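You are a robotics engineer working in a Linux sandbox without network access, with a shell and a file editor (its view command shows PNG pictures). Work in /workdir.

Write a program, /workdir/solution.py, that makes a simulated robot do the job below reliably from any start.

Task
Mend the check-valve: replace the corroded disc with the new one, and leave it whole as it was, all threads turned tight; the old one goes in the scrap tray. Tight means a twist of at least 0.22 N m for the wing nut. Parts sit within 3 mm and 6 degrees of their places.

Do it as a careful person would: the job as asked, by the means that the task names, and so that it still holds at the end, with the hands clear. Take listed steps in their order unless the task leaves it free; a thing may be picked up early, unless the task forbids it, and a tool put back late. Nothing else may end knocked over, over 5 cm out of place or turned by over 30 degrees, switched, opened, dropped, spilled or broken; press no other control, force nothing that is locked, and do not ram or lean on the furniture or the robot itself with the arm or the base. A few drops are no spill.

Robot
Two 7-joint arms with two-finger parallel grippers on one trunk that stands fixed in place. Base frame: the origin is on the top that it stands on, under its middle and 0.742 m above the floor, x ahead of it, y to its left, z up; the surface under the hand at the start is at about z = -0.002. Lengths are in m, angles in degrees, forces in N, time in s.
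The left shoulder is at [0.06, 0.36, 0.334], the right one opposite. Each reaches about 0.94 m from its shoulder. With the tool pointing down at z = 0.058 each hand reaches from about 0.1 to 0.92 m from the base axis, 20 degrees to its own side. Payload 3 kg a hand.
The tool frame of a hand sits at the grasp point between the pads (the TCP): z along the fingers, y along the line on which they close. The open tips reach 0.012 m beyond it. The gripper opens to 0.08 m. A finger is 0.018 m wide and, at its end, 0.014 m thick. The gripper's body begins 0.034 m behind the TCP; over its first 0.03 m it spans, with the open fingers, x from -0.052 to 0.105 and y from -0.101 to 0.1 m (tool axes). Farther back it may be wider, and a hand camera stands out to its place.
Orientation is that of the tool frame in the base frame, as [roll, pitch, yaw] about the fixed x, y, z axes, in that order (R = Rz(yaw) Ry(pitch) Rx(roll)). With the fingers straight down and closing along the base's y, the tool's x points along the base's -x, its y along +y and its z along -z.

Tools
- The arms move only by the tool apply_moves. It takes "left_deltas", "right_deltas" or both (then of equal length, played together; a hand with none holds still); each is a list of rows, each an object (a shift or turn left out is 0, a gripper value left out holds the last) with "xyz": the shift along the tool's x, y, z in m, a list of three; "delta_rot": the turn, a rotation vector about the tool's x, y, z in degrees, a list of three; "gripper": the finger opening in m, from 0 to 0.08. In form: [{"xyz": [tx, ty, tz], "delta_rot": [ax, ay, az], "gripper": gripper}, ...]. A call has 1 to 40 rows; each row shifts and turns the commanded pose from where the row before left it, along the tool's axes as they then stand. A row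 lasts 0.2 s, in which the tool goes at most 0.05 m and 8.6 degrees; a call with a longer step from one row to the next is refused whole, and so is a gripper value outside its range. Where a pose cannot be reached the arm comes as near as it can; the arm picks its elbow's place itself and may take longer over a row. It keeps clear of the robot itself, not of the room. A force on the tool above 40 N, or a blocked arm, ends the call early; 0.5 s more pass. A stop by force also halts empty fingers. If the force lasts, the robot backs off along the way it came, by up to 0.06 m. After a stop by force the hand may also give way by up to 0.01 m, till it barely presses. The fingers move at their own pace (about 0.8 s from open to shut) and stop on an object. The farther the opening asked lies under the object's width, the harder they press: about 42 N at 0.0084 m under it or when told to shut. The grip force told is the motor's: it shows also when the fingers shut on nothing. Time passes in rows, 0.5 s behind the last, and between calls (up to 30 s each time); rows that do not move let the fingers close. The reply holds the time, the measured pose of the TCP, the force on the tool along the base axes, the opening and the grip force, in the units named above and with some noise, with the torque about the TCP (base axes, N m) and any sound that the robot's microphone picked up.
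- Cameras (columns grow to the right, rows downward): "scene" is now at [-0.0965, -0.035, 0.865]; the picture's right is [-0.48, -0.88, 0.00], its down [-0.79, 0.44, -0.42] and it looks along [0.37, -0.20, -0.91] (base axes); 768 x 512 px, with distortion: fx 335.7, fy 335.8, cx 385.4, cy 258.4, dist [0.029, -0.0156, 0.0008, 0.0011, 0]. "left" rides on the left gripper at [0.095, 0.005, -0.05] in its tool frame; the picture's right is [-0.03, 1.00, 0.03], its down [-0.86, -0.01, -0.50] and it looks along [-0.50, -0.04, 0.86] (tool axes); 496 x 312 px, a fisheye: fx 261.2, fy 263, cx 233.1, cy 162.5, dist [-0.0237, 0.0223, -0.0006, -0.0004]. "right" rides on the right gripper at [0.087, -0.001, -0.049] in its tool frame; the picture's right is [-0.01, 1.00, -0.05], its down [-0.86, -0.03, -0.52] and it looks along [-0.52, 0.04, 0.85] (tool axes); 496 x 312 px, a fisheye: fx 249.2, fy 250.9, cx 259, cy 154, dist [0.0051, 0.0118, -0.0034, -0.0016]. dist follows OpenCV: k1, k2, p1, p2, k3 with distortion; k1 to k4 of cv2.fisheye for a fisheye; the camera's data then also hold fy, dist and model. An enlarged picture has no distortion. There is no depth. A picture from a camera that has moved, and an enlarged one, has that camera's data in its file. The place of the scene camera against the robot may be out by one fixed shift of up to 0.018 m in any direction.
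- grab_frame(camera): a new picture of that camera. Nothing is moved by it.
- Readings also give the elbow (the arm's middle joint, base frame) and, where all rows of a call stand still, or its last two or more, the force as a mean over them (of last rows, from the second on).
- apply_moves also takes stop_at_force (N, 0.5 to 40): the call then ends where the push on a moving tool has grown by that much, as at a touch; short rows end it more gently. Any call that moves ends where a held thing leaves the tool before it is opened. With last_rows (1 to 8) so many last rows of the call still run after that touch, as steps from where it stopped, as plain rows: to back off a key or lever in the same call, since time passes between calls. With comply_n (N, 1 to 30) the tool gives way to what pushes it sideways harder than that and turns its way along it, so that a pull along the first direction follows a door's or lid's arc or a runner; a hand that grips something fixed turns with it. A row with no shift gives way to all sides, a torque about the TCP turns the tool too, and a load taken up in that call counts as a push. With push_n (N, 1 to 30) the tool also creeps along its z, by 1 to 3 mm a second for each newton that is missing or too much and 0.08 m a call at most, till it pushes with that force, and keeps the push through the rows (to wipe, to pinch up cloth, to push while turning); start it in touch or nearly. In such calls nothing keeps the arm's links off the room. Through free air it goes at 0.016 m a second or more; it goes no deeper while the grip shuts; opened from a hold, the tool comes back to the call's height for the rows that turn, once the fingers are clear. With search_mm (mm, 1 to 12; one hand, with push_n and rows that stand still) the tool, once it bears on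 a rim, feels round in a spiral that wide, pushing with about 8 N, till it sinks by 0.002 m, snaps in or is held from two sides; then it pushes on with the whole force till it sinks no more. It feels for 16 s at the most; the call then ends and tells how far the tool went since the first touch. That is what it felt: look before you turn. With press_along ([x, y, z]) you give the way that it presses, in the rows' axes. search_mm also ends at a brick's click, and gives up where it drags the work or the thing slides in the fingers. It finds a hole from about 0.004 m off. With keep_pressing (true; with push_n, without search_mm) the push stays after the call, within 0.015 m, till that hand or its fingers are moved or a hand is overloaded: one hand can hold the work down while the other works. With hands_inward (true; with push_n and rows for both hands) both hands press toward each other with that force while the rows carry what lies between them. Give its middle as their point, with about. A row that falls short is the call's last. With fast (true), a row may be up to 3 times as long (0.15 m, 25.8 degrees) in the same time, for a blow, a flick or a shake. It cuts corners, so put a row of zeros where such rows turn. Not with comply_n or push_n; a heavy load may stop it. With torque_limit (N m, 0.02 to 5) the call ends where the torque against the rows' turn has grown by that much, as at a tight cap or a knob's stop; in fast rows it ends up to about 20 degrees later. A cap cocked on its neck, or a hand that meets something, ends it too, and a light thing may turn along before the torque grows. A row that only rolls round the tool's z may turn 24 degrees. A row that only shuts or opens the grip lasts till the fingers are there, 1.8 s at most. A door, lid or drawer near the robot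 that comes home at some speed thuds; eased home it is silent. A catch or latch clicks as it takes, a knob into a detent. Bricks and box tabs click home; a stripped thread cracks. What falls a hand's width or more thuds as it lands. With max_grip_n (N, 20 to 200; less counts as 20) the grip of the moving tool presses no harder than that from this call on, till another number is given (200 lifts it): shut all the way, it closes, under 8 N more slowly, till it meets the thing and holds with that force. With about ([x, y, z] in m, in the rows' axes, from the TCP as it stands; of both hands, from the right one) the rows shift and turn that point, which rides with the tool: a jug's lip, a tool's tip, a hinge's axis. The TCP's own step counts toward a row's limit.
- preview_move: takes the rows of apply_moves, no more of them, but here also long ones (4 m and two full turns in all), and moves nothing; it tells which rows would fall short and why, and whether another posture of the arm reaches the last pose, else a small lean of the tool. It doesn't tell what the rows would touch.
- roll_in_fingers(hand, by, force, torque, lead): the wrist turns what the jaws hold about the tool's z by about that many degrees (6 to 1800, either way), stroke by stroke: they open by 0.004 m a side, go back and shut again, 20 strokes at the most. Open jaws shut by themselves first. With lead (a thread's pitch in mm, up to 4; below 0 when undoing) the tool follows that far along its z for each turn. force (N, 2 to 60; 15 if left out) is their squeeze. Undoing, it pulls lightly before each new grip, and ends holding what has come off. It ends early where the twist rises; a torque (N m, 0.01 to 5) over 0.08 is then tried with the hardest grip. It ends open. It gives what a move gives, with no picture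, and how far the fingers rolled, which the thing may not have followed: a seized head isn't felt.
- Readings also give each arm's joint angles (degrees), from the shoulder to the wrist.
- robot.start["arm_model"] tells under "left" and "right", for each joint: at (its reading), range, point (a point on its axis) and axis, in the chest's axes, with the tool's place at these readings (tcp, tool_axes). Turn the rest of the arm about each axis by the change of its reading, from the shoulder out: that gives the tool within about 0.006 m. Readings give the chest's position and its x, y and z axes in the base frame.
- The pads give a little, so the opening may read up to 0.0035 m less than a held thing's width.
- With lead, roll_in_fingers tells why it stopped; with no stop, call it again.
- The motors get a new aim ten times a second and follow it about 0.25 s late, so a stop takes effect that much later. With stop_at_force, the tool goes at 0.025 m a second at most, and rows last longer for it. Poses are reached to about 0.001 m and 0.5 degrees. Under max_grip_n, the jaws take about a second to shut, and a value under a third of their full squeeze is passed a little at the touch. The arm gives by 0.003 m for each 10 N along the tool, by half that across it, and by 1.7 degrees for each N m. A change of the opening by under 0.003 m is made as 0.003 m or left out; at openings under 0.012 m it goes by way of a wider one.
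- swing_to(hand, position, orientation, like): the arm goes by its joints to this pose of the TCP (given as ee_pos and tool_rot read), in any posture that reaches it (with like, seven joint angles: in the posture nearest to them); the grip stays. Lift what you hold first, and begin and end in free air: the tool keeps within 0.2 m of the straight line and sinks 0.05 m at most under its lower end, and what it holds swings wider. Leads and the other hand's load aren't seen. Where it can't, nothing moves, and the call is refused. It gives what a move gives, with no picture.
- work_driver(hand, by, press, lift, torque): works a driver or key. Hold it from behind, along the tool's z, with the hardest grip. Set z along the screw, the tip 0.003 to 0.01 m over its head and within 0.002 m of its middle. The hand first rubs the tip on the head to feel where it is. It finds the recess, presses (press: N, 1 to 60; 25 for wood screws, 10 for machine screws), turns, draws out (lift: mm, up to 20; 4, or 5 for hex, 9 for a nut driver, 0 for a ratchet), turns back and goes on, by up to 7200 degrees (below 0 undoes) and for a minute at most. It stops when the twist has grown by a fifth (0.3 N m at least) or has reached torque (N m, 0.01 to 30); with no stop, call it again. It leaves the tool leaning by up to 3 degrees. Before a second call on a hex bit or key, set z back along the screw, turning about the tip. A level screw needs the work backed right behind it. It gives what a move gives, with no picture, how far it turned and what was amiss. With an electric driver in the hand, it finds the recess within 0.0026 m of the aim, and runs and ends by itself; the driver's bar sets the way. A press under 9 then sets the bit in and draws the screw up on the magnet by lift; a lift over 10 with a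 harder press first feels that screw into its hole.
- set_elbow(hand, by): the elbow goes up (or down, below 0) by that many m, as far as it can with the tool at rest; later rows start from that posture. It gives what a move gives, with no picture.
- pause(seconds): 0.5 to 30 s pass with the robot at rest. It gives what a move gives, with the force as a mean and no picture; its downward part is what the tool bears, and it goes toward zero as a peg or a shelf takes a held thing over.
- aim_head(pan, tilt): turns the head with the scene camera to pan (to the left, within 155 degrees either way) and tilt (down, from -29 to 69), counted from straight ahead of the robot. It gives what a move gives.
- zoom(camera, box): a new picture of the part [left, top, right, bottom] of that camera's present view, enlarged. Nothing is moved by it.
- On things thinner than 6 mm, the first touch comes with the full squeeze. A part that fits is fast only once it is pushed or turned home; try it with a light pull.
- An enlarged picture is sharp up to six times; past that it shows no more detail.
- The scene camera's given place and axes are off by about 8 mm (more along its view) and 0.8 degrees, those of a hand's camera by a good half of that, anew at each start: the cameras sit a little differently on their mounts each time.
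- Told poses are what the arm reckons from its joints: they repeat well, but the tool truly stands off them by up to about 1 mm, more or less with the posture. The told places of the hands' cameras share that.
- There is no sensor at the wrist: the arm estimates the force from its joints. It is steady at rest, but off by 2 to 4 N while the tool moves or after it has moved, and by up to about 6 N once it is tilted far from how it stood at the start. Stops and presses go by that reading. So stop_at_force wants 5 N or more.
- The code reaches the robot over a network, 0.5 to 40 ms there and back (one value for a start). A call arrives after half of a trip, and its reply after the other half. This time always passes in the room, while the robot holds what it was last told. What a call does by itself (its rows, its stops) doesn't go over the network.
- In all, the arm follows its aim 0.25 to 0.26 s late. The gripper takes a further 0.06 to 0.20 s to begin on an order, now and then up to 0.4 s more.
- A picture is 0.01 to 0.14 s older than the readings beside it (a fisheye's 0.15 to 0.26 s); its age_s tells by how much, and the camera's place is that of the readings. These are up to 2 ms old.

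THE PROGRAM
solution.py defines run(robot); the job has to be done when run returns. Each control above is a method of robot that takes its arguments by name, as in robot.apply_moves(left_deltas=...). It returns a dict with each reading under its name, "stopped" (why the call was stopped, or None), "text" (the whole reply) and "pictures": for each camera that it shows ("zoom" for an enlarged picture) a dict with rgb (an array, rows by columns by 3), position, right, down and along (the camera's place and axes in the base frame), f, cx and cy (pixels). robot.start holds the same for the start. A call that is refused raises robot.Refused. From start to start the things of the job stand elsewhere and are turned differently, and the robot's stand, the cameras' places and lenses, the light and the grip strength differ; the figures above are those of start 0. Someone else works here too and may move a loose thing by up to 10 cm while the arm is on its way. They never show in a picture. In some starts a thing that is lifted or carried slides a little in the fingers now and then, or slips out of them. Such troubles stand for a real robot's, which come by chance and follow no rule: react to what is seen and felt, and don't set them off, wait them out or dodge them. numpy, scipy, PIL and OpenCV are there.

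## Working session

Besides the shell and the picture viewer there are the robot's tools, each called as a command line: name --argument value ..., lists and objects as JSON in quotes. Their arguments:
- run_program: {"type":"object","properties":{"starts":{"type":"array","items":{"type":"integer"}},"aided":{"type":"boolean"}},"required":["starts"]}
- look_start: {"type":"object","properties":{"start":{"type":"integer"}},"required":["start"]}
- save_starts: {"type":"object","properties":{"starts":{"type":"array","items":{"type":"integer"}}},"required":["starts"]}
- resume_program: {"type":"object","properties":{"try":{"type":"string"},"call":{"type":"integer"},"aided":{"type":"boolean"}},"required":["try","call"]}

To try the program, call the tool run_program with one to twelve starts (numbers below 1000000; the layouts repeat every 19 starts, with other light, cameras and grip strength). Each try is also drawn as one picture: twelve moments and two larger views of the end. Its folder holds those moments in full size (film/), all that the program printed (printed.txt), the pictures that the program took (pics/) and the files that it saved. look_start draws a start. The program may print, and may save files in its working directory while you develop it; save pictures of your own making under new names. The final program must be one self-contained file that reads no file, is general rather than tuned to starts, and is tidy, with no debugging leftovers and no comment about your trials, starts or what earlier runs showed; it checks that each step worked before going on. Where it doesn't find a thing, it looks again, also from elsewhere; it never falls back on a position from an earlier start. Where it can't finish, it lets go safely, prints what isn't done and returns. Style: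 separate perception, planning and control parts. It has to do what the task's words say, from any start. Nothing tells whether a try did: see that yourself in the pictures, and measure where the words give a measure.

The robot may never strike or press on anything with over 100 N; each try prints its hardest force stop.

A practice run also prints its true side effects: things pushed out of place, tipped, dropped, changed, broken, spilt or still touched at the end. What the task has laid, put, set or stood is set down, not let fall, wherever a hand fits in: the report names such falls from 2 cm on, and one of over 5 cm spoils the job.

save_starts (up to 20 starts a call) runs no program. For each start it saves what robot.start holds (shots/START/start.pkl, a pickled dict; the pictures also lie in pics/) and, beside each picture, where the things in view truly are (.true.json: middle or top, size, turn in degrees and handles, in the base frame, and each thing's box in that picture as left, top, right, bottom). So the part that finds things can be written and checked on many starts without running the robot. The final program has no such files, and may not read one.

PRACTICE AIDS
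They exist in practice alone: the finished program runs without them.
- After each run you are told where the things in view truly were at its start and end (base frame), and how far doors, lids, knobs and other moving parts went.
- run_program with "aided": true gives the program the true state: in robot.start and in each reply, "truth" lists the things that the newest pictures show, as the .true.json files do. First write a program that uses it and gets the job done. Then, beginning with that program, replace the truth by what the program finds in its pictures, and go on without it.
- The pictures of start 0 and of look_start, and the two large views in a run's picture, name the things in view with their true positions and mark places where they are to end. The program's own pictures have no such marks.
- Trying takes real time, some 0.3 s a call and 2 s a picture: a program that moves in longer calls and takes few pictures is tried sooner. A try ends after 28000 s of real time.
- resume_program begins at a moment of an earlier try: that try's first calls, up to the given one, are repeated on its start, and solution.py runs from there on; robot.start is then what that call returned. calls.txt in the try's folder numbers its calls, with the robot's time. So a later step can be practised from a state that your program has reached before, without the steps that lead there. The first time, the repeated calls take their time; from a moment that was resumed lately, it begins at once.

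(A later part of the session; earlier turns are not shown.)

```bash
cd /workdir; cat src/g_job.py
```

```text
from f_control import *
# ---------------------------------------------------------------------------
# The job
# ---------------------------------------------------------------------------

TRIES = 12
MOST_STROKES = 18
ON, OFF = 1, -1
BRISK, STEADY, SLOW = 23, 12, 7
TIGHT = 0.6
EVERYTHING = 1.0


class Job:
    def __init__(self, robot):
        self.robot = robot
        chest = Pose(robot.start["chest position"], np.transpose(robot.start["chest axes"]))
        reaches = {side: Reach(robot.start["arm_model"][side], chest) for side in ("left", "right")}
        self.world = World([standing(reach.shoulder * [1, 1, 0], PARK_BEARING[side])
                            for side, reach in reaches.items()])
        self.arm, self.idle = (Arm(robot, side, Planner(self.world, reach)) for side, reach in reaches.items())
        self.nuts, self.bonnet, self.old, self.new = [], None, None, None
        self.misses = []

    # Looking

    def find_valve(self):
        arm, scene = self.arm, self.robot.start["pictures"]["scene"]
        places = valve_places(View(scene, Camera(scene))) + [np.array([0.35, y, 0]) for y in (-0.25, 0, 0.25)]
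        for place in places:
            poses = arm.planner.viewpoints(arm.camera, place, [(0.45, 20)])
            if not poses:
                continue
            arm.travel(max(poses, key=lambda tool: tool.R[1, 0]), AJAR)
            view = arm.look(place, EVERYTHING)
            for seen in valve_places(view) + [place]:
                valve = match_valve(arm.look(seen, 0.18), CLOSED_VALVE, seen, range(-180, 0, 6))
                if valve:
                    return valve.at(standing(valve.pose.p, valve.pose.yaw)), view
        raise Mishap("the valve is not to be seen")

    def look_round(self, point, radius, sights, count):
        """Close pictures of a ball round the point from many sides, and wide ones from the farther places."""
        arm = self.arm
        poses = arm.planner.viewpoints(arm.camera, point, sights)
        close, wide = [], []
        for pose in sorted(most_varied(poses, count, arm.pose), key=arm.planner.reach.spin):
            arm.travel(pose, AJAR)
            close.append(arm.look(point, radius))
            if np.linalg.norm(close[-1].pose.p - point) > 0.3:
                wide.append(arm.look(point, EVERYTHING))
        return close, wide

    def look_over(self, place, radius):
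        """Yields sets of wide pictures of the bench round the place, from ever other sides and farther out."""
        place = np.array([*place[:2], self.world.table])
        for arm, reach in ((self.arm, radius), (self.arm, 0.4), (self.idle, 0.3)):
            views = []
            for pose in sorted(arm.planner.lookouts(arm.camera, place, reach, 3), key=arm.planner.reach.spin):
                self.use(arm)
                arm.travel(pose, AJAR)
                views.append(arm.look((pose @ arm.camera.mount)(Z), EVERYTHING))
            if len(views) > 1:
                yield views

    def survey(self):
        """Finds the valve, the leaflet behind it, the tray, the new disc and the free parts of the bench."""
        world = self.world
        self.idle.park()
        world.valve, overview = self.find_valve()
        world.leaflet = find_leaflet([overview], world.valve)
        close, wide = self.look_round(world.valve.middle, 0.125, NEAR_SIGHTS + FAR_SIGHTS, 6)
        valve = calibrate(close, world.valve, 0.04)
        if not valve:
            raise Mishap("the pictures of the valve do not agree")
        world.valve = valve = Thing(BODY, valve.pose, valve.size)
        wide.append(overview)
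        world.leaflet = find_leaflet(wide, valve)
        self.nuts = [Part("wing nut", WING_NUT, valve, [x, 0, NUT_SEAT]) for x in (-STUD_X, STUD_X)]
        self.bonnet = Part("bonnet", VALVE_BONNET, valve, [0, 0, BONNET_SEAT])
        self.old = Part("corroded disc", OLD_DISC, valve, [0, 0, DISC_SEAT])
        self.new = Part("new disc", NEW_DISC, valve, [0, 0, DISC_SEAT])
        self.new.lost = True
        world.parts = self.nuts + [self.bonnet, self.old, self.new]
        for views in self.look_over(valve.pose.p, 0.3):
            world.tray = world.tray or find_tray(views + wide, world)
            if world.tray and self.spot(self.new, sightings(views + wide, self.new, world)):
                world.map = BenchMap(views + wide + close, world)
                return
            wide = views
        raise Mishap("the scrap tray or the new disc is not to be seen")

    def spot(self, part, places):
        """Looks closely at the first few of the places; tells whether the part was found."""
        others = self.world.things(part)
        for place in places[:4]:
            close, _ = self.look_round(place, 1.7 * part.radius, NEAR_SIGHTS + FAR_SIGHTS, 3)
            match, share = match_anyhow(close, part, place, others) if close else (None, 0)
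            if close and share > enough_support(match, part):
                part.found_at(match.pose)
                return True
        return False

    def search(self, part):
        """Finds a part that is lost."""
        if part.lost and not self.spot(part, landings(part, self.world)):
            for views in self.look_over(part.pose.p, 0.15):
                if self.spot(part, sightings(views, part, self.world)):
                    return
            raise Mishap(f"the {part.name} is not to be seen")

    def change_arms(self):
        self.arm.park()
        self.arm, self.idle = self.idle, self.arm
        self.arm.swing(heading(self.world.valve.pose.p - self.arm.planner.reach.shoulder))

    def use(self, arm):
        """Makes this the arm at work, and fits its camera and its reckoning to the valve the first time."""
        if arm is not self.arm:
            self.change_arms()
        if not arm.camera.calibrated:
            known = self.world.valve
            shapes = [CLOSED_VALVE, BODY] if self.bonnet.seated else [BODY, CLOSED_VALVE]
            close, _ = self.look_round(known.middle, 0.125, NEAR_SIGHTS + FAR_SIGHTS, 5)
            valve = first(calibrate(close, Thing(shape, known.pose, known.size), 0) for shape in shapes)
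            if not valve:
                self.change_arms()
                raise Mishap("the pictures of the valve do not agree")
            arm.bias = arm.bias + known.pose.p - valve.pose.p

    def measure(self, part):
        """Takes the part's exact pose from a close picture, and gives that picture."""
        view, others = self.arm.look(part.middle, part.radius + 15 * MM), self.world.things(part)
        match, share = match_on_stud([view], part, others) if part.on_stud else match_part(view, part, others, 20 * MM)
        part.lost = share < enough_support(match, part)
        if part.lost:
            raise Mishap(f"the {part.name} is not where it was")
        part.pose = match.pose
        return view

    def measure_hold(self):
        """Sees how the load sits in the fingers; tells whether it has shifted there."""
        arm, part = self.arm, self.arm.load.part
        view = arm.look(part.middle, part.radius + 10 * MM)
        match, share = match_held(view, part, arm.pose, self.world.things(part))
        if share < enough_support(match, part):
            return False
        shift = np.abs(match.placed(part.shape.corners) - part.placed(part.shape.corners)).max()
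        arm.load, part.pose = Load(part, arm.pose.inverse() @ match.pose), match.pose
        return shift > 1.5 * MM

    # Handling

    def choose(self, plan, part):
        """Sets to work the arm for which plan(planner, leeway) gives a grasp with the most leeway."""
        for leeway, arm in itertools.product(leeways_for(part), (self.arm, self.idle)):
            grasp = plan(arm.planner, leeway)
            if grasp:
                self.use(arm)
                return grasp
        raise NoGrasp(f"neither hand has room or reach for the {part.name}")

    def approach(self, part, plan):
        """Brings a hand over the part and gives the tool's pose for the planned grasp, set right by a look."""
        for _ in range(TRIES):
            (tool, opening), before = self.choose(plan, part), part.pose
            self.arm.travel(self.arm.planner.above(tool, opening), opening)
            self.measure(part)
            if part.on_stud or part.pose.near(before, 4 * MM, 8):
                return part.pose @ before.inverse() @ tool
        raise Mishap(f"the {part.name} does not keep still")

    def pick(self, part, targets, makeshift=False):
        """Takes the part up with a grasp that will also do for one of targets(world, part)."""
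        def plan(planner, leeway):
            grasps = makeshift_grasps(part) if makeshift else planner.grasps(part)
            untried = (grasp for grasp in grasps if not any(grasp.tool.near(tool, 6 * MM, 20) for tool in self.misses))
            return planner.transfer(part, untried, targets(self.world, part), leeway)

        tool = self.approach(part, plan)
        arm = self.arm
        over = tool.shifted((arm.aim.p[2] - tool.p[2]) * Z)
        stopped = arm.play(line(arm.aim, over) + line(over, tool, 5 * MM) + [tool], stop_at_force=10)
        if not stopped or arm.pose.near(tool, 3 * MM, 3):
            arm.move([SHUT, arm.aim])
        if not arm.grips or not makeshift and abs(arm.width - part.width) > 4 * MM:
            self.misses.append(tool)
            raise Mishap(f"the fingers missed the {part.name}")
        self.take_up(part)

    def take_up(self, part):
        arm = self.arm
        arm.load = Load(part, settled_hold(part, arm.pose, arm.width))
        arm.rise()
        self.measure_hold()

    def fetch(self, part, targets):
        """Finds and picks the part; one that lies awkwardly is first stood on a free spot."""
        self.search(part)
        try:
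            self.pick(part, targets)
        except NoGrasp:
            self.pick(part, bench_targets, makeshift=True)
            self.lay_aside()
            self.pick(part, targets)

    def place_for_load(self, targets):
        arm, (part, hold) = self.arm, self.arm.load
        opening = min(arm.width + 16 * MM, WIDE)
        target = first(arm.planner.placing(part, hold, opening, targets, leeway) for leeway in leeways_for(part))
        if not target:
            raise Mishap(f"there is no room to set the {part.name} down")
        return target

    def preview(self, target, radius):
        """Carries the load high over the target and gives a picture of the place."""
        arm = self.arm
        tool = target @ arm.load.hold.inverse()
        arm.travel(arm.planner.off_stands(arm.planner.reach.raised(tool, tool.p[2] + 0.085)))
        return arm.look(target.p, radius)

    def set_down(self, targets, slack):
        """Carries the load to the first target that will do and lowers it until it touches within slack of it."""
        arm, part = self.arm, self.arm.load.part
        for _ in range(TRIES):
            target = self.place_for_load(targets)
            arm.travel(arm.planner.above(target @ arm.load.hold.inverse(), arm.width, arm.load))
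            if not self.measure_hold():
                break
        goal = target @ arm.load.hold.inverse()
        early = arm.lower(goal, 2 * slack)
        if early > slack and flat_distance(target.p, part.seat.p) < 1 * MM:
            early = arm.feel_in(goal)
        if early > slack:
            raise Mishap(f"the {part.name} met something {early / MM:.0f} mm early")
        return target

    def let_go(self, target):
        """Leaves the load at the target, sees that it stands there, and gives the picture."""
        part = self.arm.load.part
        part.pose = standing(target.p * [1, 1, 0] + part.at(target).foot * Z, target.yaw)
        self.arm.release()
        return self.measure(part)

    def lay_aside(self):
        """Stands the load on a spot of the bench that is seen to be free."""
        world, part = self.world, self.arm.load.part
        for _ in range(3):
            targets = bench_targets(world, part)
            target = self.place_for_load(targets)
            spot, radius = np.array([*target.p[:2], world.table]), part.radius + 20 * MM
            if vacant(self.preview(target, radius), spot, radius, world.things()):
                break
            world.map.take(spot)
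        self.let_go(self.set_down(targets, 12 * MM))

    def free_hand(self):
        if self.arm.load:
            self.arm.rise()
            self.measure_hold()
            self.lay_aside()
        else:
            self.arm.release()

    # Turning nuts

    def approach_stud(self, nut, way):
        self.approach(nut, lambda planner, leeway: planner.can_turn(nut, leeway) and planner.stroke(nut, way)[0])

    def stroke(self, nut, way, pace, **options):
        """Takes a new grip on a nut on its stud and turns it. Gives why it was stopped, or None."""
        arm = self.arm
        (grasp, _), angle = arm.planner.stroke(nut, way)
        over = grasp.shifted(25 * MM * Z)
        back = arm.planner.reach.spin(grasp) - arm.planner.reach.spin(arm.aim)
        raised = over @ turn(-back * Z)
        arm.move([nut.opening] + line(arm.aim, raised) + [raised] + roll(raised, back) + [over]
                 + line(over, grasp, 13 * MM) + [grasp, SHUT])
        if abs(arm.width - nut.width) > 4 * MM:
            raise Mishap("the fingers missed a wing nut")
        return self.twist(nut, grasp.shifted(-way * MM * Z), angle, pace, **options)

    def twist(self, nut, start, angle, pace, **options):
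        """Turns the nut that the fingers hold; undoing, it ends with a tug, which lifts a nut that has come off."""
        arm = self.arm
        hold, level, height = arm.pose.inverse() @ nut.pose, arm.pose.p[2], nut.over_seat
        tug = [(start @ turn(angle * Z)).shifted(3.5 * MM * Z)] if angle < 0 else []
        stopped = arm.play([start] + roll(start, angle, pace) + tug, **options)
        turned = arm.planner.reach.spin(arm.pose) - arm.planner.reach.spin(start)
        if tug and not stopped and arm.pose.p[2] > level + 2.2 * MM:
            nut.pose = arm.pose @ hold
            self.take_up(nut)
        else:
            nut.pose = standing(nut.seat.p + max(height - turned / 360 * PITCH, 0) * Z, nut.pose.yaw - turned)
        return stopped

    def unscrew(self, nut):
        """Ends with the nut in the hand. Breaking it loose turns it in the fingers, so it is looked at again."""
        self.approach_stud(nut, OFF)
        for count in range(MOST_STROKES):
            stopped = self.stroke(nut, OFF, BRISK if count else STEADY)
            if self.arm.load:
                return
            if stopped or count == 0:
                self.arm.release()
                self.approach_stud(nut, OFF)
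        raise Mishap("a wing nut does not come off")

    def start_thread(self, nut):
        self.fetch(nut, seat_targets)
        arm = self.arm
        spin = arm.planner.reach.spin
        targets = [seat.shifted(THREAD_LENGTH * MM * nut.size * Z) for seat in seat_targets(self.world, nut)]
        self.set_down(sorted(targets, key=lambda target: spin(target @ arm.load.hold.inverse())), 2.5 * MM)
        if not nut.on_stud or nut.over_seat < THREAD_LENGTH * MM / 2:
            raise Mishap("a wing nut missed its stud")
        arm.load = None
        if arm.pose.tilt > 177 and flat_distance(arm.pose.p, nut.seat.p) < 1.5 * MM:
            self.twist(nut, arm.pose.shifted(-1.5 * MM * Z), 90 - spin(arm.pose), STEADY, torque_limit=TIGHT)
        arm.release()

    # The steps

    def take_off(self, nut):
        self.search(nut)
        if nut.on_stud:
            self.unscrew(nut)
            self.lay_aside()
        self.put_aside(nut)

    def put_aside(self, part):
        self.search(part)
        if not part.upright or part.touches(self.world.valve, 0.02):
            self.fetch(part, bench_targets)
            self.lay_aside()

    def scrap(self, disc):
        world = self.world
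        if not disc.seated:
            world.tray = first(find_tray(views, world) for views in self.look_over(world.tray.pose.p, 0.2)) or world.tray
        self.fetch(disc, tray_targets)
        view = self.preview(self.place_for_load(tray_targets(world, disc)), EVERYTHING)
        if support([view], world.tray, world.things(world.tray), 3 * MM) < GOOD_SUPPORT:
            world.tray = find_tray([view], world) or world.tray
        view = self.let_go(self.set_down(tray_targets(world, disc), 8 * MM))
        if surrounded(view, view.silhouette([disc]), "brass") < 0.5:
            raise Mishap("the corroded disc is not in the tray")

    def put_in(self, part):
        self.fetch(part, seat_targets)
        self.let_go(self.set_down(seat_targets(self.world, part), 2.5 * MM))
        if not part.seated:
            raise Mishap(f"the {part.name} does not sit in its place")

    def screw_on(self, nut):
        """Starts the nut on its stud and runs it down until it is nearly home."""
        self.search(nut)
        if not nut.on_stud:
            self.start_thread(nut)
        self.approach_stud(nut, ON)
        while nut.over_seat > 0.6 * PITCH:
            if self.stroke(nut, ON, BRISK if nut.over_seat > 1.5 * PITCH else SLOW, torque_limit=TIGHT):
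                break
        self.arm.release()
        self.measure(nut)
        if nut.over_seat > THREAD_LENGTH * MM / 2:
            self.take_off(nut)
            raise Mishap("a wing nut does not run down its thread")

    def tighten(self, nut):
        self.search(nut)
        self.approach_stud(nut, ON)
        stopped = first(self.stroke(nut, ON, SLOW, torque_limit=TIGHT) for _ in range(8)) or ""
        self.arm.release()
        self.measure(nut)
        if "torque" not in stopped or not nut.seated:
            raise Mishap("a wing nut does not get tight")

    def steps(self):
        return [("find the things", self.survey),
                ("take the first nut off", lambda: self.take_off(self.nuts[0])),
                ("take the second nut off", lambda: self.take_off(self.nuts[1])),
                ("lift the bonnet off", lambda: self.put_aside(self.bonnet)),
                ("put the corroded disc in the scrap tray", lambda: self.scrap(self.old)),
                ("put the new disc in", lambda: self.put_in(self.new)),
                ("put the bonnet on", lambda: self.put_in(self.bonnet)),
                ("screw the first nut on", lambda: self.screw_on(self.nuts[0])),
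                ("screw the second nut on", lambda: self.screw_on(self.nuts[1])),
                ("tighten both nuts in turn", lambda: [self.tighten(nut) for nut in self.nuts[::-1] * 2])]

    def attempt(self, step):
        """Runs the step until it works, freeing the hand before each new try. Gives what went wrong, or None."""
        trouble = None
        for _ in range(TRIES):
            try:
                if trouble:
                    self.free_hand()
                step()
                return None
            except (Mishap, self.robot.Refused) as error:
                trouble = error
        return trouble

    def withdraw(self):
        self.free_hand()
        self.arm.park()


def run(robot):
    job = Job(robot)
    steps = job.steps()
    for index, (_, step) in enumerate(steps):
        trouble = job.attempt(step)
        if trouble:
            print(f"Stopped because {trouble}. Not done: {'; '.join(what for what, _ in steps[index:])}.")
            break
    else:
        print("The valve has its new disc and is closed tight; the corroded disc is in the scrap tray.")
    if job.attempt(job.withdraw):
        print("Not done: moving the hand clear.")
```

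```bash
cd /workdir; cat src/c_vision.py src/d_finding.py
```

```text
from b_models import *
# ---------------------------------------------------------------------------
# Perception: pictures, and shapes fitted to their edges
# ---------------------------------------------------------------------------

CONTRAST_AXES = np.array([[0.33, 0.33, 0.33], [1, -1, 0], [0.35, 0.35, -0.7]], np.float32)


def told_pose(picture):
    axes = np.stack([picture["right"], picture["down"], picture["along"]], 1)
    return Pose(picture["position"], Rotation.from_matrix(axes).as_matrix())


class Camera:
    """A camera's lens, its seat on the tool, and how far it truly stands off its told pose."""

    def __init__(self, picture, tool=Pose()):
        self.mount = tool.inverse() @ told_pose(picture)
        self.error = Pose()
        self.calibrated, self.bench_tone = False, None
        self.f, self.centre = picture["f"], np.array([picture["cx"], picture["cy"]])
        self.fisheye = picture.get("model") == "fisheye"
        self.size = np.array(picture["rgb"].shape[1::-1])

    def box_round(self, point, radius, tool=Pose()):
        """The part of the camera's view that holds a ball round the point."""
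        v = (tool @ self.mount @ self.error).inverse()(point)
        off_axis = min(np.arctan2(np.hypot(v[0], v[1]), v[2]), 1.2)
        middle = self.centre + self.f * unit(v[:2]) * (off_axis if self.fisheye else np.tan(off_axis))
        half = np.clip(self.f * np.arctan(radius / np.linalg.norm(v)), 42, 195)
        middle = np.clip(middle, 10, self.size - 10)
        return [int(c) for c in (*np.maximum(middle - half, 0), *np.minimum(middle + half, self.size))]


def gradients(rgb, blur):
    channels = np.log(cv2.GaussianBlur(rgb.astype(np.float32), (0, 0), blur) + 15) @ CONTRAST_AXES.T
    return cv2.Sobel(channels, -1, 1, 0) / 8, cv2.Sobel(channels, -1, 0, 1) / 8


def edge_strength(gx, gy, nx, ny):
    """How much more the colour changes across an edge with this normal than along it."""
    across, along = gx * nx + gy * ny, gx * ny - gy * nx
    return np.maximum(np.linalg.norm(across, axis=-1) - 1.5 * np.linalg.norm(along, axis=-1), 0)


def belief(strength, half=0.025):
    return strength ** 2 / (strength ** 2 + half ** 2)


class View:
    """An enlarged (undistorted) picture; the hand's own fingers stand in its way."""

    def __init__(self, picture, camera, own_fingers=()):
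        self.rgb, self.camera, self.fingers = np.ascontiguousarray(picture["rgb"]), camera, list(own_fingers)
        self.told = told_pose(picture)
        self.f, self.centre = picture["f"], np.array([picture["cx"], picture["cy"]])
        self.size = np.array(self.rgb.shape[1::-1])
        self.gradients = gradients(self.rgb, 1.1)

    @property
    def pose(self):
        return self.told @ self.camera.error

    def project(self, points):
        v = self.pose.inverse()(points)
        return v[..., :2] / np.maximum(v[..., 2:], 1e-3) * self.f + self.centre

    def ray(self, pixels):
        v = (np.asarray(pixels, float) - self.centre) / self.f
        return unit(np.concatenate([v, np.ones_like(v[..., :1])], -1) @ self.pose.R.T)

    def on_level(self, pixels, z):
        ray = self.ray(pixels)
        return self.pose.p + ray * (z - self.pose.p[2]) / np.minimum(ray[..., 2:], -0.05)

    def pixel_size(self, points):
        return np.maximum(self.pose.inverse()(points)[..., 2], 0.02) / self.f

    def shows(self, points, others=()):
        pixels = self.project(points)
        shown = np.all((pixels > 3) & (pixels < self.size - 4), axis=1)
        for other in (*self.fingers, *others):
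            shown &= ~other.hides(points, self.pose.p)
        return shown

    def sample(self, image, points):
        pixels = np.clip(self.project(points).round(), 0, self.size - 1).astype(int)
        return image[pixels[..., 1], pixels[..., 0]]

    def silhouette(self, things):
        mask = np.zeros(self.rgb.shape[:2], np.uint8)
        for thing in things:
            for solid in thing.shape.solids:
                pixels = np.clip(self.project(thing.placed(solid)), -9999, 9999).round().astype(np.int32)
                cv2.fillConvexPoly(mask, cv2.convexHull(pixels), 1)
        return mask > 0

    def finger_mask(self):
        return grown(self.silhouette(self.fingers), 0.03 * self.f)

    def colours(self):
        """Masks of the colours that tell the things apart, judged against the green of the bench."""
        red, green, blue = cv2.split(np.log(cv2.GaussianBlur(self.rgb.astype(np.float32), (0, 0), 1.2) + 4))
        tones = np.dstack([red - green, green - blue, green])
        if self.camera.bench_tone is None:
            ahead = block(np.arange(0.1, 0.5, 0.01), np.arange(-0.45, 0.45, 0.01), [0])
            samples = self.sample(tones, ahead[self.shows(ahead)])
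            self.camera.bench_tone = np.median(samples[samples[:, 0] <= np.median(samples[:, 0])], axis=0)
        redder, yellower, brighter = np.moveaxis(tones - self.camera.bench_tone, 2, 0)
        below_orange = (yellower < 0.85 * redder - 0.3) | (redder > 1)
        return {"red": below_orange & (redder > 0.4),
                "brass": ~below_orange & (redder > 0) & (yellower > 0.1) & (redder + yellower > 0.35),
                "yellow": ~below_orange & (redder > 0.2) & (yellower > 0.45),
                "green": redder < -0.1,
                "white": (redder - yellower > 0.12) & (redder < 0.45) & (brighter > 0.1),
                "bench": (np.abs(redder) < 0.12) & (np.abs(redder - yellower) < 0.16) & (np.abs(brighter) < 0.9)}


class Edges:
    """A thing's visible edge points, each matched to the nearest clear edge of a picture."""

    def __init__(self, view, thing, others, reach):
        seen, _ = thing.shape.edges_seen_from(thing.local(view.pose.p))
        shown = view.shows(thing.placed(thing.shape.points[seen]), others)
        seen = seen[shown]
        self.view, self.points = view, thing.shape.points[seen]
        self.planes, self.weights, self.support, self.extent = np.zeros((0, 3)), np.zeros(0), 0.0, 0.0
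        if len(seen) == 0:
            return
        points = thing.placed(self.points)
        pixels, size = view.project(points), view.pixel_size(points)
        along = view.project(points + 0.1 * MM * thing.shape.tangents[seen] @ thing.pose.R.T) - pixels
        lengths = np.linalg.norm(along, axis=1) * size / (0.1 * MM)
        across = unit(along)[:, ::-1] * [1, -1]
        width = np.maximum(reach / size, 1.0)
        count = int(np.clip(2.5 * np.median(width), 3, 40))
        steps = np.arange(-count, count + 1)
        probes = (pixels[:, None] + across[:, None] * steps[:, None]).astype(np.float32)
        gx, gy = (cv2.remap(g, probes, None, cv2.INTER_LINEAR) for g in view.gradients)
        strength = edge_strength(gx, gy, across[:, None, :1], across[:, None, 1:])
        before, here, after = strength[:, :-2], strength[:, 1:-1], strength[:, 2:]
        peaks = belief(here) * ((here > before) & (here >= after))
        merit = peaks * np.exp(-0.5 * (steps[1:-1] / width[:, None]) ** 2)
        best = np.arange(len(seen)), merit.argmax(1)
        fine = 0.5 * (before - after)[best] / np.minimum((before + after - 2 * here)[best], -1e-9)
        found = pixels + across * (steps[1:-1][best[1]] + np.clip(fine, -0.5, 0.5))[:, None]
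        self.planes = unit(np.c_[across * view.f, np.sum(across * (view.centre - found), 1)])
        self.weights = peaks[best] * lengths
        self.support = float(merit[best] @ lengths)
        self.extent = float(max(lengths.sum(), 0.25 * len(shown)))


def support(views, thing, others=(), reach=0.5 * MM):
    """The share of the thing's edges that the pictures bear out."""
    edges = [Edges(view, thing, others, reach) for view in views]
    return sum(e.support for e in edges) / (sum(e.extent for e in edges) + 1e-9)


def adjust(thing, edges, freedom, reach, axes=np.eye(3)):
    """Moves the thing a step towards the matched edges.

    freedom holds the spreads of its shift (m) and turn (degrees) in the given axes and,
    optionally, of its size and of the shift and turn of the camera, which is corrected in place.
    """
    spread = np.zeros(13)
    spread[:len(freedom)] = freedom
    rows, misses = [], []
    for e in edges:
        eye, points = e.view.pose, thing.placed(e.points)
        normals, arms, rays = e.planes @ eye.R.T, points - thing.pose.p, points - eye.p
        misses.append(np.sum(normals * rays, 1))
        rows.append(np.c_[normals @ axes, np.radians(np.cross(arms, normals)) @ axes, np.sum(normals * arms, 1),
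                          -e.planes, -np.radians(np.cross(rays, normals)) @ eye.R])
    rows, misses = np.vstack(rows) * spread, np.concatenate(misses)
    trust, step = np.concatenate([e.weights for e in edges]) / MM ** 2, np.zeros(13)
    for _ in range(6):
        weights = trust / (1 + ((misses + rows @ step) / (0.6 * reach)) ** 2)
        step = -np.linalg.solve(rows.T @ (rows * weights[:, None]) + np.eye(13), rows.T @ (weights * misses))
    step *= spread
    camera = edges[0].view.camera
    camera.error = camera.error @ Pose(step[7:10]) @ turn(step[10:])
    pose = thing.pose.shifted(axes @ step[:3]).turned(axes @ step[3:6])
    return Thing(thing.shape, pose, thing.size * (1 + step[6]))


def fit(views, thing, others, freedom, reach=2 * MM, axes=np.eye(3)):
    """The thing drawn onto the pictures' edges from about reach away."""
    for r in np.geomspace(reach, 0.4 * MM, 7):
        thing = adjust(thing, [Edges(view, thing, others, r) for view in views], freedom, r, axes)
    return thing


def best_fit(views, guesses, others, freedom, reach=2 * MM, axes=np.eye(3)):
    """The best of the fits that start from the guesses, and its support."""
    fits = [fit(views, guess, others, freedom, reach, axes) for guess in guesses]
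    return max(((f, support(views, f, others)) for f in fits), key=lambda pair: pair[1], default=(None, 0.0))


def sweep(view, guesses, colour, others, span, keep):
    """Slides each guess level over the picture, up to span away; gives the best placed ones first."""
    middle = guesses[0].middle
    cell = max(guesses[0].radius / 45, 0.55 * MM, float(view.pixel_size(middle)))
    shrink = float(view.pixel_size(middle)) / cell
    gx, gy = gradients(cv2.resize(view.rgb, None, fx=shrink, fy=shrink, interpolation=cv2.INTER_AREA), 0.7)
    maps = [belief(edge_strength(gx, gy, np.cos(a), np.sin(a)), 0.04) for a in np.arange(12) * np.pi / 12]
    maps = [cv2.GaussianBlur(cv2.dilate(m.astype(np.float32), np.ones((2, 2))), (0, 0), 1.0) for m in maps]
    maps.append(cv2.resize(view.colours[colour].astype(np.float32), maps[0].shape[::-1],
                           interpolation=cv2.INTER_AREA))
    pad = int(span / cell) + 1
    windows = np.lib.stride_tricks.sliding_window_view(
        np.pad(maps, ((0, 0), (pad, pad + 1), (pad, pad + 1))), (2 * pad + 1, 2 * pad + 1), axis=(1, 2))
    ranked = []
    for guess in guesses:
        seen, _ = guess.shape.edges_seen_from(guess.local(view.pose.p))
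        seen = seen[::len(seen) // 150 + 1]
        shown = seen[view.shows(guess.placed(guess.shape.points[seen]), others)]
        if len(shown) < 0.25 * len(seen):
            continue
        points = guess.placed(guess.shape.points[shown])
        pixels = view.project(points)
        along = view.project(points + 0.1 * MM * guess.shape.tangents[shown] @ guess.pose.R.T) - pixels
        normal = np.round(np.arctan2(-along[:, 0], along[:, 1]) * 12 / np.pi).astype(int) % 12
        columns, rows = (pixels * shrink).astype(int).T
        lengths = np.linalg.norm(along, axis=1)
        merit = np.tensordot(lengths / lengths.sum(), windows[normal, rows, columns], 1)
        merit += 0.4 * windows[-1, rows, columns].mean(0)
        shift = (np.array(np.unravel_index(merit.argmax(), merit.shape))[::-1] - pad) / shrink
        place = view.on_level(view.project(guess.middle) + shift, guess.middle[2])
        ranked.append((merit.max(), guess.at(guess.pose.shifted(place - guess.middle))))
    return [guess for _, guess in sorted(ranked, key=lambda pair: -pair[0])[:keep]]


def grown(mask, pixels):
    """The mask widened, or narrowed where pixels is below zero."""
    disk = cv2.getStructuringElement(cv2.MORPH_ELLIPSE, (2 * int(abs(pixels)) + 1,) * 2)
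    return (cv2.dilate if pixels > 0 else cv2.erode)(mask.astype(np.uint8), disk) > 0


def patches(view, mask, z, least, most):
    """Connected patches of the mask with an area (m^2, at height z) in the range: (mask, middle), largest first."""
    count, labels, stats, centres = cv2.connectedComponentsWithStats(mask.astype(np.uint8))
    middles = view.on_level(centres, z)
    areas = stats[:, cv2.CC_STAT_AREA] * view.pixel_size(middles) ** 2
    return [(labels == i, middles[i]) for i in np.argsort(-areas) if i > 0 and least < areas[i] < most]
from c_vision import *
# ---------------------------------------------------------------------------
# Perception: finding the things of the job
# ---------------------------------------------------------------------------

FAIR_SUPPORT, GOOD_SUPPORT = 0.35, 0.48
VALVE_SUPPORT = 0.42
ON_THE_LEVEL = [5 * MM, 5 * MM, 0, 0, 0, 6]
ANY_WAY = [5 * MM, 5 * MM, 5 * MM, 3, 3, 6]


def surrounded(view, mask, colour):
    """The share of the patch's surroundings that has the colour."""
    around = grown(mask, 14) & ~grown(mask, 5)
    return np.count_nonzero(view.colours[colour] & around) / max(np.count_nonzero(around), 1)


def coloured(view, thing, colour, others):
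    """The share of the thing's outline that is filled with the colour, where nothing stands before it."""
    nearer = [t for t in others if 0.02 < view.pixel_size(t.middle) * view.f < view.pixel_size(thing.middle) * view.f]
    shown = view.silhouette([thing]) & ~view.silhouette(nearer + view.fingers)
    return np.count_nonzero(view.colours[colour] & shown) / max(np.count_nonzero(shown), 1)


def valve_places(view):
    """Where the picture shows something large and red on the bench, the likeliest place first."""
    red = grown(grown(view.colours["red"], 2), -2)
    ranked = [(surrounded(view, mask, "bench"), middle) for mask, middle in patches(view, red, 0.05, 0.005, 0.05)]
    return [middle * [1, 1, 0] for share, middle in sorted(ranked, key=lambda pair: -pair[0]) if share > 0.15]


def match_valve(view, shape, place, yaws, size=1.0):
    """The valve as this one picture shows it near the place, or None."""
    guesses = sweep(view, [Thing(shape, standing(place, yaw), size) for yaw in yaws], "red", [], 0.045, 3)
    valve, share = best_fit([view], guesses, [], ANY_WAY, 4 * MM)
    return valve if share > VALVE_SUPPORT else None


def calibrate(views, valve, size_spread):
    """Fits the valve and the camera's error together; None where too few pictures bear the result out."""
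    yaws = valve.pose.yaw + np.array([-4, 0, 4])
    matches = [(view, match_valve(view, valve.shape, valve.pose.p, yaws, valve.size)) for view in views]
    edges = [Edges(view, match, [], 0.6 * MM) for view, match in matches if match]
    if len(edges) < 4:
        return None
    freedom = [0.01, 0.01, 0.01, 0, 0, 2, size_spread] + [6 * MM] * 3 + [0.6] * 3
    for reach in np.geomspace(20 * MM, 0.5 * MM, 6):
        valve = adjust(valve, edges, freedom, reach)
    views = [e.view for e in edges]
    valve, camera = fit(views, valve, [], freedom, 0.8 * MM), views[0].camera
    camera.calibrated = support(views, valve) > VALVE_SUPPORT
    if not camera.calibrated:
        camera.error = Pose()
    return valve if camera.calibrated else None


def find_leaflet(views, valve):
    """The card that stands behind the valve, from the straight line along which its white meets the bench."""
    place, borders = valve.pose.p, []
    for view in views:
        border = grown(grown(view.colours["white"], -1), 3) & grown(grown(view.colours["bench"], -4), 6)
        borders.append(view.on_level(np.argwhere(border & ~view.finger_mask)[:, ::-1], place[2]) - place)
    points = np.unique((np.vstack(borders) / (4 * MM)).round(), axis=0) * 4 * MM
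    points = points[np.linalg.norm(points, axis=1) < 0.45]
    feet = []
    for yaw, distance in itertools.product(range(-40, 41), np.arange(0.06, 0.3, 4 * MM)):
        across, along, _ = (points @ turn(yaw * Z).R).T
        marks = np.unique(along[np.abs(across - distance) < 4 * MM].round(2))
        marks = max(np.split(marks, np.flatnonzero(np.diff(marks) > 0.1) + 1), key=len)
        feet.append((marks, yaw, distance))
    marks, yaw, distance = max(feet, key=lambda foot: len(foot[0]))
    if len(marks) < 12:
        return None
    pose = standing(place, yaw) @ Pose([distance, (marks[0] + marks[-1]) / 2, 0])
    return Thing(leaflet_shape(max(np.ptp(marks), 2 * LEAFLET_WIDTH - np.ptp(marks))), pose)


def find_tray(views, world):
    """The yellow tray, whose length and width vary, or None."""
    table, others = world.table, world.things(world.tray)
    shapes = [tray_shape(length * MM, width * MM) for length in (141, 150, 159) for width in (112, 120, 128)]
    for colour, view in itertools.product(("yellow", "brass"), views):
        for mask, middle in patches(view, grown(grown(view.colours[colour], 3), -3), table, 0.003, 0.04):
            if surrounded(view, mask, "bench") > 0.1:
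                trays = [Thing(shape, standing(middle, yaw)) for shape in shapes for yaw in range(0, 180, 5)]
                trays = sweep(view, trays, "brass", others, 0.06, 6)
                tray, share = best_fit(views, trays, others, ON_THE_LEVEL, 4 * MM)
                if share > FAIR_SUPPORT and coloured(view, tray, "brass", others) > 0.6:
                    return tray
    return None


def enough_support(match, part):
    """Less is asked of the corroded disc, which is as green as the bench, and of a part in the shadow of its seat."""
    in_seat = np.linalg.norm(match.middle - part.at(part.seat).middle) < 2 * MM
    return FAIR_SUPPORT if in_seat or part.kind is OLD_DISC else GOOD_SUPPORT


def match_part(view, part, others, span):
    """The part, resting as it is believed to, within span of where it is believed to be, and its support."""
    yaws = [0] if part.shape is DISC and part.upright else range(-20, 21, 10)
    guesses = sweep(view, [part.at(part.pose.turned(yaw * Z)) for yaw in yaws], part.kind.colour, others, span, 2)
    return best_fit([view], [part] + guesses, others, ON_THE_LEVEL)


def match_on_stud(views, nut, others):
    """The nut at whatever height and turn it has on its stud, and its support."""
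    guesses = [nut.at(nut.seat @ standing(rise * MM * Z, yaw))
               for rise in np.arange(0, THREAD_LENGTH + 2, 1.5) for yaw in range(0, 180, 10)]
    guesses.sort(key=lambda guess: -support(views[-1:], guess, others, 1 * MM))
    return best_fit(views, guesses[:4], others, [0.1 * MM, 0.1 * MM, 3 * MM, 0, 0, 6], 1.5 * MM)


def match_held(view, part, tool, others):
    """The part as it sits between the pads, where it can only slide, swivel and spin, and its support."""
    spins = [0] if part.shape is DISC else range(-30, 31, 6)
    guesses = [part.at(tool @ Pose(slide * MM * Z) @ turn(swivel * Y) @ tool.inverse() @ part.pose @ turn(spin * Z))
               for slide in (-2, 0, 2, 4, 6) for swivel in (-10, 0, 10) for spin in spins]
    guesses.sort(key=lambda guess: -support([view], guess, others, 1 * MM))
    return best_fit([view], [part] + guesses[:4], others, [2 * MM, 0.5 * MM, 2 * MM, 0, 5, 5], 1.5 * MM, tool.R)


def match_anyhow(views, part, place, others):
    """The part at any tilt and turn with its bulk near the place, and its support."""
    turns = [turn(bearing * Z) @ turn(tilt * Y) @ turn(spin * Z) for tilt in range(0, 181, 18)
             for bearing in np.arange(0, 360, 360 / int(1 + 20 * np.sin(np.radians(tilt))))
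             for spin in ([0] if part.shape is DISC else np.arange(0, 180, 22.5))]
    bulk = part.shape.points.mean(0) * part.size
    tumbled = [part.at(pose.shifted(place - pose(bulk))) for pose in turns]
    guesses = []
    for view in views:
        for guess in sweep(view, tumbled, part.kind.colour, others, 0.6 * part.radius, 6):
            ray = unit(guess.middle - view.pose.p) * part.radius
            along = [guess.at(guess.pose.shifted(share * ray)) for share in np.linspace(-0.7, 0.7, 15)]
            guesses.append(max(along, key=lambda thing: support(views, thing, others, 0.07 * part.radius)))
    guesses = [fit(views, guess, others, ANY_WAY, 0.12 * part.radius) for guess in guesses]
    return best_fit(views, guesses + [part.at(part.seat)], others, ANY_WAY)


def landings(part, world):
    """Where a part last known over the valve or the tray would come down; there its colour may not give it away."""
    drops = [part.middle - fall * Z for fall in np.arange(0, part.middle[2] - world.table, 4 * MM)]
    under = [thing for thing in world.things(part) if thing in (world.valve, world.tray) or thing.shape is BONNET]
    return [place for place in drops if any(thing.comes_near(place[None], 12 * MM) for thing in under)][:1]


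def vacant(view, place, radius, others):
    """Whether the picture shows nothing unknown that stands out from the bench within radius of the place."""
    cells = place + np.vstack([ring(r, 0) for r in np.arange(5 * MM, radius, 4 * MM)])
    covered = view.finger_mask | grown(view.silhouette([t for t in others if t.radius < 0.2]), 8)
    cells = cells[view.shows(cells) & ~view.sample(covered, cells)]
    striking = grown(view.colours["brass"] | view.colours["red"], -3)
    return np.count_nonzero(view.sample(striking, cells)) <= 0.02 * len(cells)


def sightings(views, part, world):
    """Places at which wide pictures agree on something unknown of the part's colour, the likeliest first."""
    step, colour, others = 4 * MM, part.kind.colour, world.things(part)
    offsets = np.arange(-0.35, 0.35, step)
    grid = np.stack(np.meshgrid(offsets, offsets, np.arange(step, 0.13, step)), -1) + [*part.pose.p[:2], world.table]
    solid = sum(view.sample(view.colours[colour], grid).astype(int) for view in views) >= 2
    points = grid[solid]
    votes = np.zeros(len(points))
    for view in views:
        alike = [thing for thing in others if thing.radius > 0.2 or coloured(view, thing, colour, []) > 0.3]
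        explained = grown(view.silhouette(alike), 5) | view.finger_mask
        telling = view.shows(points, others) & ~view.sample(explained, points)
        votes += telling * np.where(view.sample(grown(view.colours[colour], 2), points), 1, -len(views))
    solid[solid] = votes >= 2
    labels, _ = ndimage.label(solid, np.ones((3, 3, 3)))
    ranked = []
    for label, count in enumerate(np.bincount(labels.ravel())):
        oddness = abs(np.log(count * step ** 3 / (2.5 * part.shape.volume)))
        if oddness < 2.2:
            place = grid[labels == label].mean(0)
            oddness += 10 * (flat_distance(place, part.pose.p) + place[2]) + world.valve.comes_near(place[None], 0.015)
            ranked.append((oddness, place))
    return [place for _, place in sorted(ranked, key=lambda pair: pair[0])]


class BenchMap:
    """Which cells round the valve are bare, and how high unknown things on the others may stand."""
    CELL, CELLS, LOW, TALL = 0.01, 141, 0.07, 0.3

    def __init__(self, views, world):
        self.corner = world.valve.pose.p - self.CELL * (self.CELLS // 2) * (X + Y)
        self.cells = self.corner + self.CELL * block(range(self.CELLS), range(self.CELLS), [0])
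        bare, low, known = np.zeros((3, len(self.cells)), bool)
        for view in views:
            shown = view.shows(self.cells) & ~view.sample(view.finger_mask, self.cells)
            covered = view.sample(grown(view.silhouette(world.things()), 3), self.cells)
            bare |= shown & ~covered & view.sample(grown(view.colours["bench"], -1), self.cells)
            low |= shown & ~covered & ~view.sample(grown(grown(view.colours["white"], 20), -20), self.cells)
        for thing in world.things():
            known |= thing.distance(self.cells) < 0.035
        square = (self.CELLS, self.CELLS)
        free = grown(grown((bare | known).reshape(square), 1), -1)
        tall = grown(grown(~free & ~low.reshape(square), -3), 4)
        self.heights = self.corner[2] + np.where(tall, self.TALL, np.where(free, 0, self.LOW))
        self.room = self.CELL * cv2.distanceTransform(free.astype(np.uint8), cv2.DIST_L2, 5).ravel()

    def take(self, spot):
        """Notes that something stands at the spot."""
        self.room = np.minimum(self.room, np.linalg.norm(self.cells - spot, axis=1) - 0.03)

    def clearance(self, points):
        rows, columns = np.clip(((points - self.corner)[:, :2] / self.CELL).round(), 0, self.CELLS - 1).astype(int).T
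        return np.min(points[:, 2] - self.heights[rows, columns])
```

```bash
cd /workdir; cat dev/build.py dev/drop.py dev/trand.py dev/ed.py dev/state.py; ls dev runs
```

```text
"""python3 dev/build.py [final | key=value ...]"""
import sys,glob
def source():
    parts=[]
    for i,f in enumerate(sorted(glob.glob('/workdir/src/*.py'))):
        s=open(f).read()
        if i: s=s.split('\n',1)[1]
        parts.append(s.strip('\n'))
    return '\n\n\n'.join(parts)+'\n'
def dev(cfg):
    suf=open('/workdir/dev/suffix.py').read().replace('#CFG#',f'_CFG.update({cfg!r})')
    if cfg.get('extra'): suf=suf.replace('#EXTRA#',open(cfg['extra']).read())
    return source()+suf
if __name__=='__main__':
    a=sys.argv[1:]
    if a==['final']: s=source()
    else:
        cfg=dict(x.split('=',1) for x in a)
        if 'upto' in cfg: cfg['upto']=int(cfg['upto'])
        s=dev(cfg)
    compile(s,'solution.py','exec'); open('/workdir/solution.py','w').write(s); print(len(source().split('\n')),'lines')
# forced drops: drop=name:nth travel with that load:share of the route[,...]
_DROPS = [d.split(':') for d in _CFG.get('drop', '').split(',') if d]; _CNT = {}
def _bt(arm, goal, *a):
    if arm.load and len(_R.log) > int(_CFG.get('after', _CFG['upto'])):
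        n = arm.load.part.name; _CNT[n] = _CNT.get(n, 0) + 1
        seat = flat_distance(goal.p, arm.load.part.seat.p) < .02 and flat_distance(goal.p, arm.pose.p) > .02; _CNT['s' + n] = _CNT.get('s' + n, 0) + seat
        for name, k, share in _DROPS:
            if name in n and (k == str(_CNT[n]) or seat and k == f"s{_CNT['s' + n]}"): _R.cut = (float(share), arm.width + 0.012)
_hook(Planner, 'route', before=lambda *a, **k: None)
_hook(Arm, 'travel', before=_bt)
import sys,time; sys.path[:0]=['/workdir/src','/workdir/dev','/workdir']
from g_job import *
from tplan import setup
import collections
class FakeMap:
    def __init__(s,w):
        s.w=w; s.cells=block(np.arange(.1,.55,.01),np.arange(-.5,.18,.01),[w.table]); s.room=np.min([s.cells[:,0]-.0,.6-s.cells[:,0],s.cells[:,1]+.55,.2-s.cells[:,1]],0)
    def clearance(s,p): return p[:,2].min()-s.w.table
def sample(rng,kind):
    s=rng.integers(19); w,PL,nuts,bon,old,new=setup(s); w.map=FakeMap(w)
    w.parts=nuts+[bon,new]
    if kind!='nut':
        for p in nuts+[bon]: p.pose=standing(free_spots(w,p)[0],p.pose.yaw)
    part={'nut':nuts[0],'disc':new,'bonnet':bon}[kind]
    tilt=rng.choice({'nut':[0,90,90,116],'disc':[0,60,109,109,109],'bonnet':[0,0,122]}[kind])
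    R=(turn(rng.uniform(0,360)*Z)@turn(tilt*X)@turn((rng.choice([0,19]) if kind=='nut' and tilt==90 else 0)*Z))
    while True:
        p=w.valve.pose.p+np.r_[rng.normal(size=2)*[.08,.11]+[-.02,.02],0]
        part.pose=R.shifted(p); part.pose=part.pose.shifted((w.table-part.foot)*Z)
        if kind=='nut' and w.valve.distance(p+[0,0,.003])[0]<0: part.pose=part.pose.shifted(.0075*Z)
        elif np.all(np.abs(w.tray.local(p)[:2])<w.tray.shape.corners.max(0)[:2]): part.pose=part.pose.shifted(.0045*Z)
        if not any(part.touches(t,.0002) for t in w.things(part)) and w.leaflet.local(p)[0]<0: return s,w,PL,part,tilt
if __name__=='__main__':
  rng=np.random.default_rng(int(sys.argv[3]) if len(sys.argv)>3 else 0); C=collections.Counter()
  for i in range(int(sys.argv[2])):
    s,w,PL,part,tilt=sample(rng,sys.argv[1]); t0=time.time(); G=makeshift_grasps(part); t1=time.time(); T=bench_targets(w,part); g=None
    for k,h in itertools.product(leeways_for(part),('left','right')):
        g=PL[h].transfer(part,G,T,k)
        if g: break
    loc=(w.valve.local(part.middle)*1e3).round()[:2]
    if g:
        t=PL[h].placing(part,g.tool.inverse()@part.pose,g.opening,T,k); C['rest%d'%round(t.tilt)]+=1
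        print(i,s,tilt,loc,h[0],LEEWAYS.index(k),'idx',G.index(g),len(G),'skew',round(abs(wrap(heading(g.tool.R[:,1])-90-heading(part.pose.R[:,2]),180))),'open',round(g.opening*1e3),'rest',round(t.tilt),f'{t1-t0:.1f} {time.time()-t1:.1f}s',flush=True)
    else: C['none']+=1; print(i,s,tilt,loc,'NONE',[t.radius.round(2) for t in w.things(part) if part.touches(t,.02)],f'{time.time()-t1:.1f}s',flush=True)
  print(C)
import glob
def sub(mod,old,new,n=1):
    p=glob.glob(f'/workdir/src/{mod}_*.py')[0] if len(mod)==1 else mod; s=open(p).read()
    assert s.count(old)>=1,(mod,old)
    assert n==0 or s.count(old)==n,(mod,old,s.count(old))
    open(p,'w').write(s.replace(old,new))
def between(mod,a,b,new):
    p=glob.glob(f'/workdir/src/{mod}_*.py')[0] if len(mod)==1 else mod; s=open(p).read()
    i=s.index(a); j=s.index(b,i+1) if b else len(s)
    open(p,'w').write(s[:i]+new+s[j:])
"""state(run, stop) -> (module, job, views) after an offline replay"""
import sys,pickle,glob,io,contextlib,importlib.util
sys.path.insert(0,'/workdir/dev')
from build import dev
class Fake:
    class Refused(Exception): pass
open('/tmp/extra_state.py','w').write("_J=[];_V=[]\n_hook(Job,'__init__',lambda r,j,*a:_J.append(j))\n_hook(View,'__init__',lambda r,v,*a:_V.append(v))\n")
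def state(run,stop=None,**cfg):
    open('/tmp/sol_state.py','w').write(dev({'extra':'/tmp/extra_state.py','stop':stop,**cfg}))
    spec=importlib.util.spec_from_file_location('sol_state','/tmp/sol_state.py'); m=importlib.util.module_from_spec(spec); spec.loader.exec_module(m)
    with contextlib.redirect_stdout(io.StringIO()):
        m.run(Fake,pickle.load(open(glob.glob(f'/workdir/runs/{run}*')[0]+'/log.pkl','rb')),10**6,'/workdir/pics/rp')
    return m,m._J[0],m._V
dev:
ba.py
base.py
body.pkl
build.py
calls.py
drop.py
ed.py
log.sh
mfit.py
mont.py
off13.npy
replay.py
show.py
state.py
suffix.py
t1.py
t2.py
t3.py
t4.py
t5.py
t6.py
t7.py
tones.py
tplan.py
trand.py
tsight.py
vis.py

runs:
002_start1
003_start2
004_start0
006_start13
007_start13
008_start13
009_start13
010_start13
011_start13
012_start13
013_start0
013_start13
013_start4
014_start13
015_start4
016_start4
017_start4
018_start19
018_start20
018_start21
018_start22
018_start23
018_start24
018_start25
018_start26
018_start27
018_start28
019_start27
020_start29
020_start30
020_start31
020_start33
021_start0
021_start31
021_start33
022_start33
023_start0
023_start4
023_start7
023_start9
024_start9
025_start0
026_start0
027_start9
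028_start9
```

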